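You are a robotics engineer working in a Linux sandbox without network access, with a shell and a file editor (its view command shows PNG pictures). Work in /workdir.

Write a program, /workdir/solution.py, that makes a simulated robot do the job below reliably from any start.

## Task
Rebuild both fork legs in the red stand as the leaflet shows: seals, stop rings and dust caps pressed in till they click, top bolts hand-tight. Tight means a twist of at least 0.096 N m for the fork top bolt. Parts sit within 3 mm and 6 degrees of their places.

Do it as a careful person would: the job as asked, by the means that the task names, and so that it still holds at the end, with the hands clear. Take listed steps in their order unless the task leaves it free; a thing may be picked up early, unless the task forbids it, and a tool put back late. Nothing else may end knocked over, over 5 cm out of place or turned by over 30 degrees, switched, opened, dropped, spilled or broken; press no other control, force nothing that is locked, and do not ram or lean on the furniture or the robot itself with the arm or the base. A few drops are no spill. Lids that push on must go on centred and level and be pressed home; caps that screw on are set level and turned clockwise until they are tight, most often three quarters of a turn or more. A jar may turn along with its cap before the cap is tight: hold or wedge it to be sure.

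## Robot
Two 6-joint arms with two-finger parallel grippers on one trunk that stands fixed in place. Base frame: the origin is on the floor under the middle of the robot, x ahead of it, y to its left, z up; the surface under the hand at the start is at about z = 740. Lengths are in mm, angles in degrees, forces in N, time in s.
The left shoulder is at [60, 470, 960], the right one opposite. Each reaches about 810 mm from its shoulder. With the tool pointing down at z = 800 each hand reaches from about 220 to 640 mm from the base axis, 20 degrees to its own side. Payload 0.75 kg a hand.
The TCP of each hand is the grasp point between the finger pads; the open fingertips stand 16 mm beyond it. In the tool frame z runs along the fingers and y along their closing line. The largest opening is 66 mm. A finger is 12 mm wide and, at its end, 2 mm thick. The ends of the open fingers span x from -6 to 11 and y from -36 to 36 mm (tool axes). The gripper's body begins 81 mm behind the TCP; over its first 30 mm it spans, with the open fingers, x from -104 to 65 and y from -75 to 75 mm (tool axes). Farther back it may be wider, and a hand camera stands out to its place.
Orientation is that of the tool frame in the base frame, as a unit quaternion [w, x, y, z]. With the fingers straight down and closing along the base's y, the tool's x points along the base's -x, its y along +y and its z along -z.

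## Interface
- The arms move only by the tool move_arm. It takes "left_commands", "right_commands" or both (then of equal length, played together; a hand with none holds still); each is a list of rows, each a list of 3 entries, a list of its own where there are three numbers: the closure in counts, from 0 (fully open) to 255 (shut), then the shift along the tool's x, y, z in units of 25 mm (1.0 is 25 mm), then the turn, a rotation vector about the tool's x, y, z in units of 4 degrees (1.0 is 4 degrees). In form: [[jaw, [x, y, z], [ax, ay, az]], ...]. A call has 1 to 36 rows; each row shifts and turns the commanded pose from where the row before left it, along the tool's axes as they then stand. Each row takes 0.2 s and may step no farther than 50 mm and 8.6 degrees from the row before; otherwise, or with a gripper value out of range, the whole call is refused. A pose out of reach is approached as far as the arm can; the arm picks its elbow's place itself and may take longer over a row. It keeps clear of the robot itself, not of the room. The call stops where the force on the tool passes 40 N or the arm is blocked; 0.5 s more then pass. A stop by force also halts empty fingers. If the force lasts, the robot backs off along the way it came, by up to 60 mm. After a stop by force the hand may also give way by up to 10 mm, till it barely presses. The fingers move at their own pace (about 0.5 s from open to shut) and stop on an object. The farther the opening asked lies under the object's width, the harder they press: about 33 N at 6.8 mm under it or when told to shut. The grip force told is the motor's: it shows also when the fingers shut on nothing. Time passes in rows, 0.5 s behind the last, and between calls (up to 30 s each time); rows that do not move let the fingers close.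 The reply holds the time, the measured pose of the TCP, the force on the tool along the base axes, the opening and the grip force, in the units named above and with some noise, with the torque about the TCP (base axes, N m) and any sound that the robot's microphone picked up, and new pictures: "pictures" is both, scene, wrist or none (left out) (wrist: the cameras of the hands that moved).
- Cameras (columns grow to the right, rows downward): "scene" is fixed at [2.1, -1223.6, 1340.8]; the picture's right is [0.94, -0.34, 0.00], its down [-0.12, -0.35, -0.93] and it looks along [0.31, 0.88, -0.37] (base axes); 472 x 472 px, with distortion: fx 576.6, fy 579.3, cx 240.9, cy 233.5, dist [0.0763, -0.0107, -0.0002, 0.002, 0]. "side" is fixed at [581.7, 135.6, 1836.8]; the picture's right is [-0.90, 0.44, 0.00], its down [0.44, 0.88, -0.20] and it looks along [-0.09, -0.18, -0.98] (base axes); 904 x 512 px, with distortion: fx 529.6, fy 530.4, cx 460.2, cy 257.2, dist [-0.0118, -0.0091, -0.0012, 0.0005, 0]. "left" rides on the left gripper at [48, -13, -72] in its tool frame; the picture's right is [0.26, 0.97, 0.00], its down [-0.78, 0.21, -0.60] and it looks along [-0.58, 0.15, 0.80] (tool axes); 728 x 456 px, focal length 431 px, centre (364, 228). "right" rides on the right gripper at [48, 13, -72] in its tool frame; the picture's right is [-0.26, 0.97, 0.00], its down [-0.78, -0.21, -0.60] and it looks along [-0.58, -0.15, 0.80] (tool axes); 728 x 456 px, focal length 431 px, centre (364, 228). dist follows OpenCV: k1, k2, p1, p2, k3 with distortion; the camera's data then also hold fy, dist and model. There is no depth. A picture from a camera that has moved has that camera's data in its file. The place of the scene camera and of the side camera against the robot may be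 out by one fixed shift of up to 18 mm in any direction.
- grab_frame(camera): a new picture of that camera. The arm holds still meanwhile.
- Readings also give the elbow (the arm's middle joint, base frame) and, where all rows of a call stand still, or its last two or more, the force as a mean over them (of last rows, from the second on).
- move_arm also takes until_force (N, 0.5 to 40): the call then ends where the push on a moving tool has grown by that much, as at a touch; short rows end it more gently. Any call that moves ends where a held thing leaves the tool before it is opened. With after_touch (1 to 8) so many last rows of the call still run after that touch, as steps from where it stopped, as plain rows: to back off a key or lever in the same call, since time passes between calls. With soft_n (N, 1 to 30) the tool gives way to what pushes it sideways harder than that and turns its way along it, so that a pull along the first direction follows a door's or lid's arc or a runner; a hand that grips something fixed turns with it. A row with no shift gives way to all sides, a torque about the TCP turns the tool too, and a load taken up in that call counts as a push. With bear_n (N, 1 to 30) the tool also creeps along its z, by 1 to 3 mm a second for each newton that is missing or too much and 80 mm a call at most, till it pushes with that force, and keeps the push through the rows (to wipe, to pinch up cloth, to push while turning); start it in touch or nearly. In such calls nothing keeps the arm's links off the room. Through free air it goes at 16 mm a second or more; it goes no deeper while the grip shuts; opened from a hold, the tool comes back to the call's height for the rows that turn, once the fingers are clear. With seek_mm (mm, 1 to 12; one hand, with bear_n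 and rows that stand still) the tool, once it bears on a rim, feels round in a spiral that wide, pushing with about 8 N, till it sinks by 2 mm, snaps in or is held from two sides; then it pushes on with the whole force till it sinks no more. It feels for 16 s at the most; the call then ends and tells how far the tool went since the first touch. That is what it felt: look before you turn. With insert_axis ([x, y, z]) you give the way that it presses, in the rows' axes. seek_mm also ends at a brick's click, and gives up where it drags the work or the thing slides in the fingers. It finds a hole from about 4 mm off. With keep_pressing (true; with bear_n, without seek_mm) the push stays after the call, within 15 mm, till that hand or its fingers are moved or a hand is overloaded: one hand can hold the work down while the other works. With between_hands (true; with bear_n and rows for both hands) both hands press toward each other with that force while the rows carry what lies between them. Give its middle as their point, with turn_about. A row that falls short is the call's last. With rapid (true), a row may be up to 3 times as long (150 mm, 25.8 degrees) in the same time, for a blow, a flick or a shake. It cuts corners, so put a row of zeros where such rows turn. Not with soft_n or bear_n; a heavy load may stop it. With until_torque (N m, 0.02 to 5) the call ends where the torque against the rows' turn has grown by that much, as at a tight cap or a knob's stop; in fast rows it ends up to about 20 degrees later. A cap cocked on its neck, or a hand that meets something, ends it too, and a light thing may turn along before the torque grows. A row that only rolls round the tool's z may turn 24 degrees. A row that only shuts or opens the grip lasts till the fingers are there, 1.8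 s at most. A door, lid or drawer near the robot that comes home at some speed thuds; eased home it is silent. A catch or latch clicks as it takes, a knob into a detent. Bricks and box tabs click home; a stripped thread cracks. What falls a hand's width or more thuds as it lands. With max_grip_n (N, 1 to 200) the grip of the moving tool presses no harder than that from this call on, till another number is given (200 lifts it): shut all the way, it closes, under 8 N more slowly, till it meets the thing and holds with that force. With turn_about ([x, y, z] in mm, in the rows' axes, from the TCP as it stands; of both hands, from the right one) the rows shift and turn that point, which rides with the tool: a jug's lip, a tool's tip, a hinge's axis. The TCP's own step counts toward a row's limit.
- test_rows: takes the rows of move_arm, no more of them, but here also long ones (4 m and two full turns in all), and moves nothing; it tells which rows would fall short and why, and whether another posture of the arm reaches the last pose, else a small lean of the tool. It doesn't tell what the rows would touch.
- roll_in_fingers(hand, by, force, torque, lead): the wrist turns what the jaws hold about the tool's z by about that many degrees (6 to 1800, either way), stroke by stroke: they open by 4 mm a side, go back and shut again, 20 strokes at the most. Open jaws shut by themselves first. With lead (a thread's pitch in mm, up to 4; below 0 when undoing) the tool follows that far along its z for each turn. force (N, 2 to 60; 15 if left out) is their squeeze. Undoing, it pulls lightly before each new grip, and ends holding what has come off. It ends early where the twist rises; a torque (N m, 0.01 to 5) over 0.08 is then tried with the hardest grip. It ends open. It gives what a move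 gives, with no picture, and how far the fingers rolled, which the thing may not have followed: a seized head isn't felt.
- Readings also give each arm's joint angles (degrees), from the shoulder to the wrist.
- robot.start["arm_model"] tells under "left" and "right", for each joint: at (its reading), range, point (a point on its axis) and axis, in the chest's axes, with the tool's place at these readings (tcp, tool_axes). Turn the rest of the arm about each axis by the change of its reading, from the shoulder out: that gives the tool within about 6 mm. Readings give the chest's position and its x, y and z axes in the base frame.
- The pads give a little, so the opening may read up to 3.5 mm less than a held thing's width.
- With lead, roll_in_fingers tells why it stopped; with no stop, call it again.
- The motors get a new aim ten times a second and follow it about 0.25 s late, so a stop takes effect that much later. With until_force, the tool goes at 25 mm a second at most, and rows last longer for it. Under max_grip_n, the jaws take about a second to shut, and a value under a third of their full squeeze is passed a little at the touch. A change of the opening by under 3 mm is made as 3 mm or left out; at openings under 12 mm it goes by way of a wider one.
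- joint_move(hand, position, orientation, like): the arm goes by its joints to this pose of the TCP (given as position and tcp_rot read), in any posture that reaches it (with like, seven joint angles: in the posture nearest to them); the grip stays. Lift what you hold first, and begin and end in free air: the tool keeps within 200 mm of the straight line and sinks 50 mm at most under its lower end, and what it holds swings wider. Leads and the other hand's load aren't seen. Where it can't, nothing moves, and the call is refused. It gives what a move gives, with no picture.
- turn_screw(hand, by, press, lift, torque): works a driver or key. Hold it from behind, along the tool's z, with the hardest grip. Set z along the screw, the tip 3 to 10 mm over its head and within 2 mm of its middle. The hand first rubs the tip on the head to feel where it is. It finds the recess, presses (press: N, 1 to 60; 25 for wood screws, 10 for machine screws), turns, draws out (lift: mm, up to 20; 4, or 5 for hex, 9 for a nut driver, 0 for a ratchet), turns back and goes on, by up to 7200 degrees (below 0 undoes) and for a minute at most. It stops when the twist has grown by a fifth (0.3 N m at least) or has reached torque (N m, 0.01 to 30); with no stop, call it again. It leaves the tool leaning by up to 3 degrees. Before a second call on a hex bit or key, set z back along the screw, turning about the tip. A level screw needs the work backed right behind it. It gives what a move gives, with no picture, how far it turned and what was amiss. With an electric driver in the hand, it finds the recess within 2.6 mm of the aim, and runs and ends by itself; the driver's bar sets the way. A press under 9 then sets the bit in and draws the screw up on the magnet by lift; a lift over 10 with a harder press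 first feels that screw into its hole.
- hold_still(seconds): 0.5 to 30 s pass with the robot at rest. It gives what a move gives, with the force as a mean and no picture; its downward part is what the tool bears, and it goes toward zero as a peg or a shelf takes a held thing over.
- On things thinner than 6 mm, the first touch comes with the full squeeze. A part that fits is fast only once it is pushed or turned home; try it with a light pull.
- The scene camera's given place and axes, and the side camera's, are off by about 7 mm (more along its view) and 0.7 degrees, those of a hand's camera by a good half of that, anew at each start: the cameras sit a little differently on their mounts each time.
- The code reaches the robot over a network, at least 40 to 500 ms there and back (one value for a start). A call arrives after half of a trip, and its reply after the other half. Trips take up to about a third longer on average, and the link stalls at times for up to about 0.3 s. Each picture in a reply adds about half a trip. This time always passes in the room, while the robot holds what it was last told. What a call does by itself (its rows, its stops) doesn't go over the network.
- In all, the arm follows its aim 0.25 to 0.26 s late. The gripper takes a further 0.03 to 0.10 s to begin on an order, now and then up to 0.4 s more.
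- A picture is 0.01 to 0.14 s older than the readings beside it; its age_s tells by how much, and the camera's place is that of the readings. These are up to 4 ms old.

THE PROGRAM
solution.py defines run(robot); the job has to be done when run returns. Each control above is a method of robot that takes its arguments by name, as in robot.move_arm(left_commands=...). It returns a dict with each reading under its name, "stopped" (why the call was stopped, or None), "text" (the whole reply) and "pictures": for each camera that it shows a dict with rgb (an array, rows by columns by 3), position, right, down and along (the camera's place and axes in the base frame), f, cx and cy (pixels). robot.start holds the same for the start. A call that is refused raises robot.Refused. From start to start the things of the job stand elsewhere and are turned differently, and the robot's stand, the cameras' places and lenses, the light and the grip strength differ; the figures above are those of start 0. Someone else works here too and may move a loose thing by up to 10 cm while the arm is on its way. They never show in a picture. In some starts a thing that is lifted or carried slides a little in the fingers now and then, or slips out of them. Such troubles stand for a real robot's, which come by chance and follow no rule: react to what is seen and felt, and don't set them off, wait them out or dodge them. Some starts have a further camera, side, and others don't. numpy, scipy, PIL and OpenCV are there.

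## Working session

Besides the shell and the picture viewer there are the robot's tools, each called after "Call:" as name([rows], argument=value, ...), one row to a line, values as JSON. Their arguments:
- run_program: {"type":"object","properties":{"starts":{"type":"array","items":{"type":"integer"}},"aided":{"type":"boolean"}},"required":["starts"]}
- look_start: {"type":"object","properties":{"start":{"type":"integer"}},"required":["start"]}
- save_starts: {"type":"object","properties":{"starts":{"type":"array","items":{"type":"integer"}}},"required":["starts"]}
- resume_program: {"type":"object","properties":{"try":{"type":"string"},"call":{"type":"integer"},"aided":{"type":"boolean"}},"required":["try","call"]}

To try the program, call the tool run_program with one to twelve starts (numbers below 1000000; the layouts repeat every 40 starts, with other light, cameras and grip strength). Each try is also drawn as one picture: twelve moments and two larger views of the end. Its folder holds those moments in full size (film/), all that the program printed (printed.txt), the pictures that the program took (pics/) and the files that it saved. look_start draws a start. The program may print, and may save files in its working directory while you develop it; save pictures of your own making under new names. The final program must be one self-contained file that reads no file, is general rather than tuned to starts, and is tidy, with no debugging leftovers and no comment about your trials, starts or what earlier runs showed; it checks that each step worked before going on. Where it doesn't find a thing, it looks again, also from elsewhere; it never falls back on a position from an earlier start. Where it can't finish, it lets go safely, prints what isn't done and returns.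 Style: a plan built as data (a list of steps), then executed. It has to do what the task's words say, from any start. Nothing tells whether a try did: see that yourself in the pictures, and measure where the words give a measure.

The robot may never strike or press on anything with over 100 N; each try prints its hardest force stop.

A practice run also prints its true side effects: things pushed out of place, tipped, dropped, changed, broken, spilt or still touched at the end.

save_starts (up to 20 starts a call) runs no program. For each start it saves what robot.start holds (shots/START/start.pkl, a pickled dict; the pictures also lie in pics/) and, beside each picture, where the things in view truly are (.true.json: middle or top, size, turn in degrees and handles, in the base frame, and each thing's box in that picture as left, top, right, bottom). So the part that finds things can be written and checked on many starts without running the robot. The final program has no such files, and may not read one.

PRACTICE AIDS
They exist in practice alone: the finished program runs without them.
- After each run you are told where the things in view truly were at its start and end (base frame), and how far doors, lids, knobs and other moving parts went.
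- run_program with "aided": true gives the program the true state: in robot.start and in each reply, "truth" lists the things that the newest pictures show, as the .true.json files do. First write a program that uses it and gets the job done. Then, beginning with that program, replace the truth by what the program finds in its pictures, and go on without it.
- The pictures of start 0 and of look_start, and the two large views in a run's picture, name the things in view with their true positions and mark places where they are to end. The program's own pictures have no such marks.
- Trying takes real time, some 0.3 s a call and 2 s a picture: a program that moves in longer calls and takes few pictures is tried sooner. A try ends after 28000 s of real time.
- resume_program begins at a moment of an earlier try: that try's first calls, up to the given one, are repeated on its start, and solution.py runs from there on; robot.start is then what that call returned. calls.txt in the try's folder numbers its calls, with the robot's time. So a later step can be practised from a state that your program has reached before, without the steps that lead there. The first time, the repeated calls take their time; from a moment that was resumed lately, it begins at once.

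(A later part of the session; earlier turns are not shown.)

```bash
cd /workdir; cat src/30_arm.py
```

```text
# ---------------------------------------------------------------------------------------------------- moving an arm

USUAL_PLAY = np.array([0.16, 0.9, 0.25, 0.12, 0.17, 0.1])
USUAL_SAG = np.array([0, -0.4, -0.2, 0, -0.15, 0])
STIFFNESS = np.array([0.75, 4.6, 4.0, 0.55, 0.9, 0.2])
TRAVEL_ROOM = 16.0
STRETCHED = 76.0
SWEEP = np.array([1, 1, 0.8, 0.4, 0.5, 0.3])
NO_LOAD = np.zeros((0, 4))


class Trouble(Exception):
    """A step went wrong; it is tried again from a fresh look."""


class Stopped(Trouble):
    """A move through free air was stopped."""


def jaw_for(gap):
    return int(np.clip(round(255 * (1 - gap / FULL_GAP)), 0, 255))


def read_pose(reply, hand):
    w, x, y, z = reply[hand + "_tcp_rot"]
    return frame(np.array(reply[hand + "_position"]) - SHOULDER[hand], Rotation.from_quat([x, y, z, w]).as_matrix())


class Arm:
    """One arm. Joint angles q are as read; the true pose in the kit's frame follows from offsets and base.

    held is the part in its fingers, with the pose in the tool's frame, and lost is a part as it was when it left them
    unasked. claims are postures that the arm is about to take.
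    """

    def __init__(self, robot, hand, room):
        self.robot, self.hand, self.room = robot, hand, room
        self.other = None
        self.base = SHOULDER[hand].copy()
        self.offsets = np.zeros(6)
        self.sag, self.slack, self.heading = USUAL_SAG.copy(), USUAL_PLAY.copy(), np.zeros(6)
        self.jaw, self.clicks = 0, 0
        self.held, self.lost, self.claims = None, None, []
        self.random = np.random.default_rng(1)
        self.take_in(robot.start)
        self.command = read_pose(robot.start, hand)

    def take_in(self, reply):
        """Joins the coarse joint readings with the finer reading of the tool's place."""
        self.clicks += any(sound in reply.get("text", "") for sound in ("snap", "click"))
        self.gap, self.grip_force = reply[self.hand + "_finger_gap"], reply[self.hand + "_grasp_force"]
        self.force = np.array(reply[self.hand + "_contact_force"], float)
        q = np.array(reply[self.hand + "_joint angles"])[[0, 1, 3, 4, 5, 6]] * READING_SIGN[self.hand]
        told, model = read_pose(reply, self.hand), forward(q)[0]
        weight = np.array([0.6, 0.6, 0.6, 1, 1, 1])
        miss = np.r_[told[:3, 3] - model[:3, 3], turn_vector(told[:3, :3] @ model[:3, :3].T)]
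        self.q = q + np.linalg.lstsq(np.vstack([jacobian(q) * weight[:, None], np.eye(6)]),
                                     np.r_[miss * weight, np.zeros(6)], rcond=None)[0]

    def pose_at(self, q):
        return shifted(forward(q + self.offsets)[0], self.base)

    @property
    def pose(self):
        return self.pose_at(self.q)

    def joints_for(self, pose):
        return backward(shifted(pose, -self.base)) - self.offsets

    # -- keeping clear

    @property
    def load(self):
        if self.held is None:
            return NO_LOAD
        shape = self.held.shape
        points = np.vstack([circle(shape.radius, z, 8) for z in np.linspace(shape.bottom, shape.top, 2 + int(shape.length / 14))])
        return np.c_[carry(self.held.pose, points), np.zeros(len(points))]

    def balls(self, q, gap=None, loaded=True):
        """Centres and radii of balls that cover fingers, load, hand and arm, for rows of joint angles."""
        pose, elbow, wrist = forward(np.atleast_2d(q) + self.offsets)
        hand = np.vstack([finger_balls(self.gap if gap is None else gap), self.load if loaded else NO_LOAD, BODY_BALLS])
        share = np.linspace(0, 1, 7)[None, :, None]
        links = np.concatenate([elbow[:, None] + share * (wrist - elbow)[:, None], share[:, 2:] * elbow[:, None]], 1)
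        return (np.concatenate([carry(pose, hand[:, :3]), links], 1) + self.base,
                np.r_[hand[:, 3], np.full(7, 38.0), np.full(5, 50.0)])

    def apart(self, q, their_q):
        """For rows of joint angles, the room between this arm and the other one in any of its given postures."""
        def thinned(arm, rows):
            centres, radii = arm.balls(rows)
            used = (radii > 5) | (np.arange(len(radii)) % 5 == 0)
            return centres[:, used], radii[used]

        (centres, radii), (theirs, their_radii) = thinned(self, q), thinned(self.other, their_q)
        between = cdist(centres.reshape(-1, 3), theirs.reshape(-1, 3)) - np.tile(their_radii, len(theirs))
        return (between.min(1).reshape(centres.shape[:2]) - radii).min(1)

    def clearance(self, q):
        """For rows of joint angles, the room that the arm has; from the other arm it keeps somewhat more."""
        centres, radii = self.balls(q)
        return np.minimum((self.room.distance(centres) - radii).min(1),
                          self.apart(q, np.array([self.other.q] + self.other.claims)) - 10)

    def free_between(self, a, b, need):
        path = np.linspace(a, b, int(np.abs(b - a) @ SWEEP / 1.6) + 3)
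        return all((self.clearance(part) >= need(part)).all() for part in (path[::5], path))

    def route(self, goal):
        """Joint waypoints to the goal: straight, by way of a lift, or by two growing random trees."""
        start, ends = self.q, np.array([self.q, goal])
        at_ends = self.clearance(ends)
        if at_ends[1] < -4:
            raise Trouble("the goal of the %s arm is not free" % self.hand)

        def need(q):
            return np.minimum(TRAVEL_ROOM, (at_ends - 2 + 0.5 * np.abs(q[:, None] - ends) @ SWEEP).min(1))

        if self.free_between(start, goal, need):
            return [goal]
        trees = [[(end, None)] for end in (start, goal)]
        for tree in trees:
            for up, back in ((40, 0), (100, 20), (180, 50), (260, 90), (330, 130)):
                pose = self.pose_at(tree[0][0])
                q = self.joints_for(shifted(pose, Z * up - back * unit((pose[:3, 3] - self.base) * [1, 1, 0])))
                if joint_room(q) < 0 or not self.free_between(tree[-1][0], q, need):
                    break
                tree.append((q, len(tree) - 1))
        pairs = sorted(itertools.product(range(len(trees[0])), range(len(trees[1]))), key=sum)[1:]
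        for attempt in range(600):
            for i, j in pairs:
                if self.free_between(trees[0][i][0], trees[1][j][0], need):
                    return self.shortened(self.branch(trees[0], i)[::-1] + self.branch(trees[1], j), need)
            side = attempt % 2
            q = start + (goal - start) * self.random.uniform(0, 1, 6) + self.random.normal(0, 25, 6) - [0, 15, 0, 0, 0, 0]
            q = np.clip(q, JOINT_LOW, JOINT_HIGH)
            nearest = [int(np.argmin([np.abs(node - q).sum() for node, _ in tree])) for tree in trees]
            origin, pairs = trees[side][nearest[side]][0], []
            q = origin + (q - origin) * self.random.choice([0.15, 0.4, 1])
            if self.free_between(origin, q, need):
                trees[side].append((q, nearest[side]))
                nearest[side] = len(trees[side]) - 1
                pairs = [tuple(nearest)]
        raise Trouble("no free way for the %s arm" % self.hand)

    @staticmethod
    def branch(tree, index):
        nodes = []
        while index is not None:
            node, index = tree[index]
            nodes.append(node)
        return nodes

    def shortened(self, nodes, need):
        path, i = [], 0
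        while i < len(nodes) - 1:
            i = next(j for j in range(len(nodes) - 1, i, -1) if j == i + 1 or self.free_between(nodes[i], nodes[j], need))
            path.append(nodes[i])
        return path

    # -- commands

    def send(self, **arguments):
        try:
            reply = self.robot.move_arm(**arguments)
        except self.robot.Refused as refusal:
            raise Trouble("a move was refused: %s" % refusal)
        self.take_in(reply)
        self.other.take_in(reply)
        return reply

    def play(self, aims, **options):
        """Sends joint aims as rows and keeps track of the commanded pose. Gives the reason of a stop, if any."""
        rows, poses, pose = [], [], self.command
        for goal in forward(np.array(aims))[0]:
            spin = turn_vector(pose[:3, :3].T @ goal[:3, :3])
            count = int(max(norm(goal[:3, 3] - pose[:3, 3]) / 49, norm(spin) / 8.5)) + 1
            step = (goal[:3, 3] - pose[:3, 3]) / count
            for _ in range(count):
                rows.append([int(self.jaw), (step @ pose[:3, :3] / 25).tolist(), (spin / count / 4).tolist()])
                pose = frame(pose[:3, 3] + step, pose[:3, :3] @ turn(spin / count))
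                poses.append(pose)
        for first in range(0, len(rows), 36):
            reply = self.send(**{self.hand + "_commands": rows[first:first + 36]}, **options)
            self.command = poses[first:first + 36][-1]
            if reply["stopped"]:
                self.command = read_pose(reply, self.hand)
                if "left the tool" in reply["stopped"] and self.held:
                    self.lose()
                return reply["stopped"]
        return None

    def lose(self):
        self.lost, self.held = Part(self.held.kind, self.pose @ self.held.pose), None
        raise Trouble("the %s is no longer in the %s hand" % (self.lost.kind, self.hand))

    @property
    def aim(self):
        return backward(self.command)

    def follow(self, path, touching=False, **options):
        """Leads the joints along a path. Each aim runs ahead by the slack that friction leaves, and by the sag.

        In free air both are learnt from what falls short, and a stop is a trouble. In touch a stop is told instead.
        """
        start = self.q
        moves = np.diff(np.vstack([start, path]), axis=0)
        ways = np.sign(moves) * (np.abs(moves) * len(path) > 0.02)
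        aims = list(path + self.sag + ways * self.slack)
        aims[-1] += 0.4 * self.slack * [0, ways[-1, 1] == 0, 0, 0, 0, 0]
        stopped = self.play([(self.aim + aims[0]) / 2] + aims + [aims[-1]] * 2 + [path[-1] + self.sag], **options)
        way = ways[-1]
        short = (path[-1] - self.q) * np.abs(way)
        short += 0.04 * way * ((self.q - start) * way < 0.015)
        if not touching:
            if stopped:
                raise Stopped("the %s arm was %s" % (self.hand, stopped))
            reverse = (way * self.heading < 0) & (np.abs(path[-1] - start) < 2)
            self.slack = np.clip(self.slack + 0.2 * short * way * reverse, 0.6 * USUAL_PLAY, 1.7 * USUAL_PLAY)
            self.sag = self.sag + np.clip(np.where(reverse, 0.3, 0.5) * short, -0.7, 0.7)
        self.heading = np.where(way == 0, self.heading, way)
        return stopped

    def paced(self, waypoints, haste):
        """A path through waypoints that starts and ends gently and slows down where the elbow is stretched."""
        path = [self.q]
        for waypoint in waypoints:
            start, shares = path[-1], np.linspace(0, 1, 30)
            q = start + np.outer(shares, waypoint - start)
            poses = forward(q)[0]
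            rows = np.maximum(norm(np.diff(poses[:, :3, 3], axis=0)) / 42,
                              norm(turn_vector(np.swapaxes(poses[:-1, :3, :3], 1, 2) @ poses[1:, :3, :3])) / 8.0)
            clock = np.r_[0, np.cumsum(rows / (haste * np.clip((q[1:, 2] - 38) / 42, 0.2, 1)) + 1e-6)]
            ticks = np.linspace(0, clock[-1], int(clock[-1]) + 3)[1:]
            path += list(start + np.outer(np.interp(ticks, clock, shares), waypoint - start))
        return np.array([path[0] + 0.3 * (path[1] - path[0])] + path[1:-1]
                        + [path[-1] + share * (path[-2] - path[-1]) for share in (0.4, 0.1, 0)])

    def travel(self, goal):
        """Goes to joint angles through free air. A stretched arm may read its own friction as a push, and goes on slower."""
        drift = 0.6 * (self.sag - USUAL_SAG)
        self.command, self.sag = forward(self.aim - drift)[0], self.sag - drift
        for haste in (1.0, 0.5, 0.3, 0.3):
            try:
                self.follow(self.paced(self.route(goal), haste))
                return
            except Stopped:
                if self.q[2] > STRETCHED:
                    raise
        raise Trouble("the %s arm does not get on" % self.hand)

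    def glide(self, goal, pace=8.0, **options):
        """Goes straight to a pose, at so many mm a row."""
        start = self.pose
        count = int(max(norm(goal[:3, 3] - start[:3, 3]) / pace,
                        norm(turn_vector(start[:3, :3].T @ goal[:3, :3])) / 5)) + 1
        shares = np.r_[np.arange(1, count), count - 0.3, count] / count
        path = self.joints_for(np.array([blend(start, goal, share) for share in shares]))
        if np.abs(np.diff(np.vstack([self.q, path]), axis=0)).max() > 25 or path[:, 2].min() < 14:
            raise Trouble("the %s arm cannot go straight to its goal" % self.hand)
        return self.follow(path, **options)

    def settle(self, goal, point=np.zeros(3), within=0.5, height=1.0, lean=0.7, tries=10):
        """Nudges as few joints as will do till a point of the tool is where the goal pose has it, or something is in the way."""
        sag, weight = self.sag, 1 / np.array([within, within, height, lean, lean, lean])
        for left in range(tries, -1, -1):
            pose = self.pose
            miss = np.r_[carry(goal, point) - carry(pose, point), turn_vector(goal[:3, :3] @ pose[:3, :3].T)]
            if norm(miss[:2]) < within and abs(miss[2]) < height and norm(miss[3:]) < lean:
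                return True
            if np.abs(self.sag - sag).max() > 1.1:
                self.sag = sag
                self.play([self.q + sag])
                return False
            moves = jacobian(self.q + self.offsets)
            moves[:3] += np.cross(np.radians(moves[3:].T), pose[:3, :3] @ point).T
            best = None
            for used in itertools.product((0, 1), repeat=6):
                m = moves * weight[:, None] * used
                change = np.linalg.solve(m.T @ m + np.eye(6), m.T @ (miss * weight))
                cost = ((m @ change - miss * weight) ** 2).sum() + change @ change + (0.04 * norm(m.T)) @ (0.04 * norm(m.T))
                best = (cost, change) if best is None or cost < best[0] else best
            if left:
                self.follow(self.q + best[1][None])
        return False

    def clear_off(self, distance=45.0):
        """Leaves what the empty fingers are at, by the freest of a few straight ways."""
        pose = self.pose
        back = -unit(pose[:3, 2] * [1, 1, 0])
        ways = unit([back + 0.15 * Z, 0.4 * Z - pose[:3, 2], Z])
        paths = [self.joints_for(shifted(np.tile(pose, (6, 1, 1)), np.outer(np.arange(1, 7) * distance / 6, way))) for way in ways]
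        room = [np.minimum(self.clearance(path), 12).sum() + 10 * min(joint_room(path).min(), 0) for path in paths]
        self.glide(shifted(pose, distance * ways[np.argmax(room)]), 10, touching=True)

    def dipped(self, q, point, depth):
        """Joint angles with the shoulder alone turned so far that a point of the tool sinks by a depth."""
        reach = norm((carry(self.pose_at(q), point) - self.base)[:2])
        return q + [0, np.degrees(depth / reach), 0, 0, 0, 0]

    def dip(self, point, depth):
        """Lowers a point of the tool by the shoulder alone: friction holds the other joints exactly as they are."""
        return self.follow(np.linspace(self.q, self.dipped(self.q, point, depth), int(abs(depth) / 2) + 3)[1:], touching=True)

    def give(self, point, force):
        """How far the joints give way to a force that the tool exerts at a point."""
        lever = self.pose[:3, :3] @ point
        moves = jacobian(self.q + self.offsets)
        return (np.degrees(moves[:3].T @ force) + moves[3:].T @ np.cross(lever, force)) / 1000 / STIFFNESS

    def push(self, point, forces):
        """Pushes straight down at a point of the tool with one force after the other, till something clicks."""
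        aim, clicks, trim = self.aim, self.clicks, np.zeros(3)
        for force in forces:
            if self.play([aim + self.give(point, -Z * force - trim)] * 2):
                return
            if self.clicks > clicks:
                break
            trim += 0.6 * np.clip(Z * force - self.force, -7, 7)
        self.play([(aim + self.aim) / 2, aim, aim])

    def set_gap(self, gap, rows=1, **options):
        self.jaw = jaw_for(gap)
        self.play([self.aim] * rows, **options)
```

```bash
cd /workdir; cat src/40_vision.py src/50_calibration.py
```

```text
# ---------------------------------------------------------------------------------------------------- pictures

NOMINAL_MOUNT = {
    hand: frame([48.3, -12.7 * s, -72.6], Rotation.from_matrix(
        [[0.256 * s, -0.7757, -0.5768], [0.9667, 0.2054 * s, 0.1529 * s], [0, -0.5967, 0.8024]]).as_matrix())
    for hand, s in SIDE.items()}
FINGER_HULL = ConvexHull(
    [[-1.3, -0.1, 15.8], [8.5, -0.1, 15.8], [8.5, 2.2, 15.8], [-1.3, 2.2, 15.8], [-17.8, 4.5, -30], [15.7, 3.5, -20],
     [15.7, 17.7, -20], [-15, 21, -30]] + [[x, y, z] for x, z in ((-27, -52), (24, -42), (28, -52)) for y in (4, 27)]
).equations
HAND_HULL = ConvexHull([[x, y, z] for x, w, z in ((-30, 75, -60), (30, 75, -60), (-115, 22, -95), (65, 30, -72),
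                                                 (-115, 22, -120), (65, 30, -120), (-35, 35, -230), (35, 35, -230))
                        for y in (-w, w)]).equations


def crosses(hull, eye, points, margin):
    """Whether the line from the eye to each point passes through a convex body, grown by a margin."""
    start = hull[:, :3] @ eye + hull[:, 3] - margin
    rate = (points - eye) @ hull[:, :3].T
    with np.errstate(divide="ignore", invalid="ignore"):
        t = -start / rate
    return np.where(rate < 0, t, 0).max(1, initial=0) < np.where(rate >= 0, t, 1).min(1, initial=1)


class View:
    """One picture of a hand camera, with the posture of both arms at that moment."""

    def __init__(self, arm, picture):
        self.arm, self.q, self.gap = arm, arm.q.copy(), arm.gap
        self.other_q, self.other_gap = arm.other.q.copy(), arm.other.gap
        self.rgb, self.focal = picture["rgb"], picture["f"]
        self.middle = np.array([picture["cx"], picture["cy"]], float) - 0.5
        self.image = cv2.GaussianBlur(np.sqrt(self.rgb.astype(np.float32)), (0, 0), 0.7)
        self.camera, self.mask, self.paints = arm.pose @ arm.mount, None, None

    @property
    def tool(self):
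        return self.camera @ inverse(self.arm.mount)

    def move(self, by):
        """Corrects the camera's place, and that of its arm with it."""
        self.camera, self.arm.base = shifted(self.camera, by), self.arm.base + by

    def pixels(self, seen):
        """Pixels of points that are given in the camera's frame."""
        return self.middle + self.focal * seen[..., :2] / np.maximum(seen[..., 2:], 1.0)

    def project(self, points):
        return self.pixels(carry(inverse(self.camera), points))

    def rays(self, pixels):
        flat = (np.atleast_2d(pixels) - self.middle) / self.focal
        return unit(np.c_[flat, np.ones(len(flat))] @ self.camera[:3, :3].T)

    def in_frame(self, points, border=5):
        seen = carry(inverse(self.camera), points)
        uv = self.pixels(seen)
        return (seen[:, 2] > 12) & np.all(uv > border, 1) & np.all(uv < np.array(self.rgb.shape[1::-1]) - border, 1)

    def shows(self, points, bodies=(), margin=0.8, border=5):
        """Which points are in the picture and hidden neither by a hand nor by one of the bodies (shape, pose)."""
        clear, eye = self.in_frame(points, border), self.camera[:3, 3]
        for tool, gap, own in ((self.tool, self.gap, True), (self.arm.other.pose_at(self.other_q), self.other_gap, False)):
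            local, origin = carry(inverse(tool), points[clear]), carry(inverse(tool), eye)
            hidden = np.zeros(len(local), bool) if own else crosses(HAND_HULL, origin, local, 3)
            for mirror in ([1, 1, 1], [1, -1, 1]):
                hidden |= crosses(FINGER_HULL, origin * mirror - Y * gap / 2, local * mirror - Y * gap / 2, margin)
            clear[clear] = ~hidden
        for shape, pose in bodies:
            clear[clear] = ~shape.hides(carry(inverse(pose), eye), carry(inverse(pose), points[clear]))
        return clear

    def open_mask(self):
        """1 where the picture looks past both hands, else 0."""
        if self.mask is None:
            rows, columns = self.rgb.shape[:2]
            pixels = np.stack(np.meshgrid(np.arange(3.5, columns, 8), np.arange(3.5, rows, 8)), -1)
            clear = self.shows(self.camera[:3, 3] + 600 * self.rays(pixels.reshape(-1, 2)), margin=2, border=0)
            self.mask = np.kron(clear.reshape(pixels.shape[:2]), np.ones((8, 8))).astype(np.float32)
        return self.mask


def sample(image, pixels):
    flat = np.asarray(pixels, np.float32).reshape(-1, 2)
    rows = max(1, -(-len(flat) // 4096))
    padded = np.resize(flat, (rows * 4096, 2)).reshape(rows, 4096, 2) if rows > 1 else flat[None]
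    values = cv2.remap(image, padded, None, cv2.INTER_LINEAR, borderMode=cv2.BORDER_REPLICATE)
    return values.reshape((-1,) + image.shape[2:])[:len(flat)].reshape(np.shape(pixels)[:-1] + image.shape[2:])


# ---------------------------------------------------------------------------------------------------- fitting edges

EDGE_STEP = 0.5
FAINT_EDGE = 0.3


class Edges:
    """Edge points of a model in one view. place(x) gives the model's frame in the camera's for parameters x.

    The outline of a dark coil is closed by taking the darkest colour over one pitch.
    """

    def __init__(self, view, points, tangents, place, pitch=0.0):
        self.view, self.points, self.tangents, self.place, self.pitch = view, points, tangents, place, pitch

    def measure(self, x, reach):
        """Normal shift of each point per parameter, and the edge strength along its normal."""
        view, pose = self.view, self.place(x)
        uv = view.pixels(carry(pose, self.points))
        step = 100 * (view.pixels(carry(pose, self.points + 0.01 * self.tangents)) - uv)
        along = unit(step)
        normal = along[:, ::-1] * [1, -1]
        nudged = np.array([self.place(x + 0.01 * e) for e in np.eye(len(x))])
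        rates = 100 * ((view.pixels(carry(nudged, self.points)) - uv) * normal).sum(-1).T
        offsets = np.arange(-reach - 1, reach + 1.1, EDGE_STEP)
        line = uv[:, None] + offsets[:, None] * normal[:, None]
        if self.pitch:
            step = step * self.pitch * np.abs(self.tangents[:, 2:])
            colours = np.min([sample(view.image, line + k * step[:, None]) for k in np.linspace(-0.55, 0.55, 12)], 0)
        else:
            colours = np.mean([sample(view.image, line + k * along[:, None]) for k in (-1.2, 0, 1.2)], 0)
        return rates, norm(colours[:, 4:] - colours[:, :-4])


def edge_peaks(strength):
    """Where along each normal the strength has a peak, in steps, and how trustworthy that peak is."""
    before, here, after = np.roll(strength, 1, 1), strength, np.roll(strength, -1, 1)
    peak = (here >= before) & (here > after) & (here > FAINT_EDGE)
    peak[:, [0, -1]] = False
    place = np.arange(strength.shape[1]) + 0.5 * (before - after) / np.minimum(before - 2 * here + after, -1e-6)
    return place, peak * here / (here + 1.0)


def search_edges(rates, trust, centre, spread, random):
    """The change of the parameters that lays most model points on edges, by a narrowing random search."""
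    picked = np.linspace(0, len(rates) - 1, min(len(rates), 300)).astype(int)
    rates, trust, middle = rates[picked].astype(np.float32), trust[picked].astype(np.float32), trust.shape[1] // 2
    rows = np.arange(len(rates)) * trust.shape[1]
    stiffness = (rates * spread).T @ (rates * spread) / len(rates)
    trials = np.vstack([np.zeros(len(spread)), centre + spread * random.normal(size=(3000, len(spread)))])
    width = np.sqrt(np.trace(stiffness))
    for keep in (60, 30, 12, 4, 1):
        width = max(width / 2.2, 0.8)
        steps = np.arange(-int(3 * width / EDGE_STEP), int(3 * width / EDGE_STEP) + 1)
        table = np.max([np.roll(trust, k, 1) * np.exp(-0.5 * (k * EDGE_STEP / width) ** 2) for k in steps], 0)
        table[:, [0, -1]] = 0
        index = np.clip(np.rint(trials.astype(np.float32) @ rates.T / EDGE_STEP).astype(int) + middle, 0, 2 * middle)
        score = table.ravel()[index + rows].mean(1) - 0.004 * (((trials - centre) / spread) ** 2).sum(1)
        best = trials[np.argsort(-score)[:keep]]
        scatter = np.linalg.cholesky(np.linalg.inv(stiffness * 4 / width ** 2 + 4 * np.eye(len(spread))))
        trials = np.vstack([best, np.repeat(best, 1200 // keep, 0)
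                            + spread * (random.normal(size=(1200 // keep * keep, len(spread))) @ scatter.T)])
    return best[0]


def fit_edges(model, spread, reaches=(12, 4, 2), start=None):
    """Fits parameters (0 give or take spread) so that the edges of model(x) meet those in the pictures.

    Gives the parameters, the share of model points that met an edge, and their number.
    """
    spread, random = np.asarray(spread, float), np.random.default_rng(0)
    x = np.zeros(len(spread)) if start is None else np.array(start, float)
    for reach in reaches:
        measured = [edges.measure(x, reach) for edges in model(x) if len(edges.points)]
        if sum(len(rates) for rates, _ in measured) < 12:
            return x, 0.0, 0
        rates = np.vstack([m[0] for m in measured])
        place, trust = edge_peaks(np.vstack([m[1] for m in measured]))
        place = (place - place.shape[1] // 2) * EDGE_STEP
        change = search_edges(rates, trust, -x, spread, random) if reach > 4 else np.zeros(len(x))
        for window in (min(reach / 2, 1.8), 1.0, 0.7, 0.7):
            apart = place - (rates @ change)[:, None]
            weight = trust / (1 + (apart / window) ** 2) ** 2
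            pick = (np.arange(len(rates)), weight.argmax(1))
            w = weight[pick] * min(1.0, 300 / len(rates)) ** 0.5 / 0.5
            change = np.linalg.solve((rates.T * w) @ rates + np.diag(spread ** -2.0),
                                     rates.T @ (w * place[pick]) - x / spread ** 2)
        x = x + change
    met = (trust[pick] > 0) & (np.abs(apart[pick]) < 1.0)
    return x, met.mean(), int(met.sum())


def nudge(x):
    return frame(x[:3], turn(x[3:6]))


def body_edges(view, shape, pose, others, place, stretch=np.eye(3)):
    """The edges of a body at a pose that the view shows, but for those right before the lens."""
    eye = carry(inverse(pose), view.camera[:3, 3])
    points, tangents = shape.edges(eye)
    points = points @ stretch
    clear = view.shows(carry(pose, points), others) & (norm(points - eye) > 50)
    return Edges(view, points[clear], tangents[clear], place, shape.pitch)


def fit_body(views, shape, pose, spread, pivot=None, others=(), reaches=(12, 4, 2), stretch=np.eye(3)):
    """Refines a body's pose. It may shift and turn by about spread along the axes of the pivot frame."""
    pivot = frame(pose[:3, 3]) if pivot is None else pivot
    local = inverse(pivot) @ pose

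    def model(x):
        for view in views:
            ahead = inverse(view.camera) @ pivot
            yield body_edges(view, shape, pivot @ nudge(x) @ local, others,
                             lambda y, ahead=ahead: ahead @ nudge(y) @ local, stretch)

    x, share, count = fit_edges(model, spread, reaches)
    return pivot @ nudge(x) @ local, share, count


def anchor(view, shape, pose, others=()):
    """Corrects a view's place by a body whose pose is known. Tells whether that body was seen."""
    found, share, count = fit_body([view], shape, pose, [1.3, 1.3, 0.9, 0.01, 0.01, 0.01], others=others)
    if share > 0.4 and count > 20:
        view.move(pose[:3, 3] - found[:3, 3])
    return share > 0.4 and count > 20


def fit_together(views, known, shape, pose, spread, pivot, stretch=np.eye(3)):
    """Refines the places of all views and the pose of a body at once, against a known body (shape, pose)."""
    local, firsts = inverse(pivot) @ pose, [view.camera for view in views]

    def model(x):
        body = pivot @ nudge(x) @ local
        for k, view in enumerate(views):
            def ahead(y, k=k):
                return inverse(shifted(firsts[k], y[6 + 3 * k:9 + 3 * k]))

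            view.camera = inverse(ahead(x))
            yield body_edges(view, shape, body, [known], lambda y, ahead=ahead: ahead(y) @ pivot @ nudge(y) @ local, stretch)
            yield body_edges(view, *known, [(shape, body)], lambda y, ahead=ahead: ahead(y) @ known[1])

    x, _, _ = fit_edges(model, np.r_[spread, np.full(3 * len(views), 0.7)], (3, 2))
    for k, view in enumerate(views):
        view.camera = firsts[k]
        view.move(x[6 + 3 * k:9 + 3 * k])
    return pivot @ nudge(x) @ local
# ---------------------------------------------------------------------------------------------------- finding the kit

# Joint offsets, the shoulder's place against the kit, and the shift and turn of the camera's mount.
CALIBRATION_SPREAD = np.array([1.2] * 6 + [300, 300, 2] + [3] * 3 + [1] * 3)
KIT_BLOCKS = [((290.4, -379, TABLE), (599.6, 379, TRAY)), ((290.4, 378.8, 767.9), (599.6, 389.6, 767.9)),
              ((290.4, -389.6, 767.9), (599.6, -378.8, 767.9)), ((400.1, -99.8, 751.5), (529.9, 99.8, 760.8))]
LABEL = ((403.4, -35.4, 761.5), (414.8, 35.4, 761.5))
FINGER_LINES = (((-1.27, -0.07, 15.84), (-17.77, 4.56, -30)), ((-1.27, -0.07, 15.84), (8.49, -0.07, 15.84)),
                ((8.49, 2.14, 15.84), (15.7, 17.74, -20)))
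LEGS = [(SHAPES["leg"], frame(LEG[hand])) for hand in HANDS]
STAND = [(Shape((0, 761, 0), (24, 761, 0), (24, 925, 0), (0, 925, 0)), frame([465, y, 0])) for y in (-60, -20, 20, 60)]


def block_edges(low, high, eye, spacing):
    """The edges of a block's top, and those at its foot that face the eye."""
    corners = np.array([[low[0], low[1], 0], [high[0], low[1], 0], [high[0], high[1], 0], [low[0], high[1], 0]])
    pieces = []
    for a, b in zip(corners, np.roll(corners, -1, 0)):
        facing = np.cross(unit(b - a), Z) @ unit(eye - a - Z * low[2]) > 0.15 and high[2] > low[2]
        pieces += [line_points(a + Z * z, b + Z * z, spacing) for z in (high[2], low[2])[:1 + facing] if norm(b - a) > 11]
    return joined(pieces)


def kit_edges(view):
    """Edge points of the tray, the stand and what the tray keeps in its holders, as far as the view shows them."""
    eye = view.camera[:3, 3]
    points, tangents = joined([block_edges(*block, eye, 6) for block in KIT_BLOCKS] + [block_edges(*LABEL, eye, 3)])
    open_air = (np.abs(points[:, 1]) != 379) | (points[:, 2] > 760)
    pieces = [(points[open_air], tangents[open_air])]
    bodies = [(SHAPES[kind], holder_pose(kind, hand)) for kind in ("washer", "tube") for hand in HANDS]
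    for shape, pose in bodies + LEGS:
        if view.in_frame(carry(pose, shape.profile[:, 1:2] * Z), -60).any():
            points, tangents = shape.edges(carry(inverse(pose), eye))
            step = 1 + (shape is not SHAPES["leg"])
            pieces.append((carry(pose, points[::step]), tangents[::step] @ pose[:3, :3].T))
    points, tangents = joined(pieces)
    clear = view.shows(points, STAND + LEGS, 2) & (norm(points - eye) < 650)
    return points[clear], tangents[clear]


def finger_edges(view):
    pieces = [line_points((np.array(a) + Y * view.gap / 2) * mirror, (np.array(b) + Y * view.gap / 2) * mirror, 2.5)
              for a, b in FINGER_LINES for mirror in ([1, 1, 1], [1, -1, 1])]
    points, tangents = joined(pieces)
    clear = view.in_frame(carry(view.tool, points))
    return points[clear], tangents[clear]


def floor_picture(view, image, low, high, cell, height):
    """An image of the view laid out at a height over tray and table: the points, the values there and where it is seen."""
    grid = np.stack(np.meshgrid(np.arange(low[0], high[0], cell), np.arange(low[1], high[1], cell), indexing="ij"), -1)
    points = np.dstack([grid, floor_at(grid) + height])
    pixels = view.project(points.reshape(-1, 3)).reshape(points.shape[:2] + (2,))
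    ahead = (points - view.camera[:3, 3]) @ view.camera[:3, 2] > 20
    seen = ahead & (sample(np.pad(view.open_mask()[1:-1, 1:-1], 1), pixels) > 0.99)
    return points, sample(image, pixels), seen


def match_colours(view, slack):
    """Shifts and turns a view till the green tray, the red plate and the wood round them lie where they belong."""
    rgb = cv2.blur(view.rgb.astype(np.float32), (5, 5))
    redness = np.clip((rgb[..., 0] - rgb[..., 1]) / (rgb.sum(2) + 60), -0.05, 0.22)
    cell, low, high = 4.0, np.array([254, -440]), np.array([626, 440])
    margin = cell * int(slack / cell)
    camera, best = view.camera, (-np.inf, view.camera)
    for angle in np.arange(-6, 6.1, 1.5):
        view.camera = frame(camera[:3, 3], about(2, angle) @ camera[:3, :3])
        points, values, seen = floor_picture(view, redness, low - margin, high + margin, cell, 4)
        kit = points[int(margin / cell):-int(margin / cell), int(margin / cell):-int(margin / cell)]
        on_tray = (np.abs(kit[..., 0] - 445) < 155) & (np.abs(kit[..., 1]) < 390)
        on_plate = (np.abs(kit[..., 0] - 465) < 65) & (np.abs(kit[..., 1]) < 100)
        expected = np.where(on_plate, 2.0, np.where(on_tray, -1.0, 1.0)).astype(np.float32)
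        scores = cv2.matchTemplate(np.where(seen, values - 0.01, 0).astype(np.float32), expected, cv2.TM_CCORR)
        shift = np.array(np.unravel_index(scores.argmax(), scores.shape)) * cell - margin
        if scores.max() > best[0]:
            best = (scores.max(), shifted(view.camera, np.r_[-shift, 0]))
    view.camera = best[1]


def place_view(view, spread, reaches):
    """Corrects a view's camera pose by the kit's edges. Gives the share and the number of edge points met."""
    first = view.camera
    distance = np.median(norm(kit_edges(view)[0] - first[:3, 3]).tolist() or [300])
    pivot = first @ frame(distance * unit([0, -0.2, 1]))
    ahead = inverse(first) @ pivot

    def model(x):
        view.camera = pivot @ inverse(nudge(x)) @ inverse(ahead)
        yield Edges(view, *kit_edges(view), lambda y: ahead @ nudge(y) @ inverse(pivot))

    x, share, count = fit_edges(model, spread, reaches)
    view.camera = pivot @ inverse(nudge(x)) @ inverse(ahead)
    return share, count


class Calibration:
    """Learns from views of the kit where an arm stands and by how much its readings and its camera are off."""

    def __init__(self, arm, kit):
        self.arm, self.views, self.marks = arm, [], []
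        self.adopt(np.r_[np.zeros(6), -kit, np.zeros(6)])

    def mount(self, x):
        return NOMINAL_MOUNT[self.arm.hand] @ nudge(x[9:])

    def camera(self, x, view):
        return shifted(forward(view.q + x[:6])[0], SHOULDER[self.arm.hand] + x[6:9]) @ self.mount(x)

    def adopt(self, x):
        self.x, self.arm.offsets, self.arm.mount = x, x[:6], self.mount(x)
        self.arm.base = SHOULDER[self.arm.hand] + x[6:9]
        for view in self.views:
            view.camera = self.camera(x, view)

    def add(self, view, slack):
        """Takes in a view if the kit is found in it, within about slack of where it is expected."""
        first = view.camera
        for by_colour in (False, True)[slack > 20:]:
            view.camera = first
            if by_colour:
                match_colours(view, max(slack, 40))
            share, count = place_view(view, [4, 4, 6, 2, 2, 1.2], (28, 12, 4, 2))
            if share > 0.45 and count > 60:
                break
        else:
            view.camera = first
            return False
        points = kit_edges(view)[0]
        points = points[np.linspace(0, len(points) - 1, 30).astype(int)]
        self.views.append(view)
        self.marks.append((points, view.project(points)))

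        def misses(x):
            off = [v.pixels(carry(inverse(self.camera(x, v)), p)) - uv for v, (p, uv) in zip(self.views, self.marks)]
            return np.r_[np.ravel(off) / 2, x / CALIBRATION_SPREAD]

        self.adopt(least_squares(misses, self.x, loss="soft_l1", x_scale=CALIBRATION_SPREAD).x)
        return True

    def refine(self):
        """Fits all that is unknown to the edges of the kit and of the fingers in all views at once."""
        def model(x):
            self.adopt(x)
            for view in self.views:
                yield Edges(view, *kit_edges(view), lambda y, view=view: inverse(self.camera(y, view)))
                yield Edges(view, *finger_edges(view), lambda y: inverse(self.mount(y)))

        x, share, _ = fit_edges(model, CALIBRATION_SPREAD, (4, 4, 3, 2), self.x)
        self.adopt(x)
        return share
```

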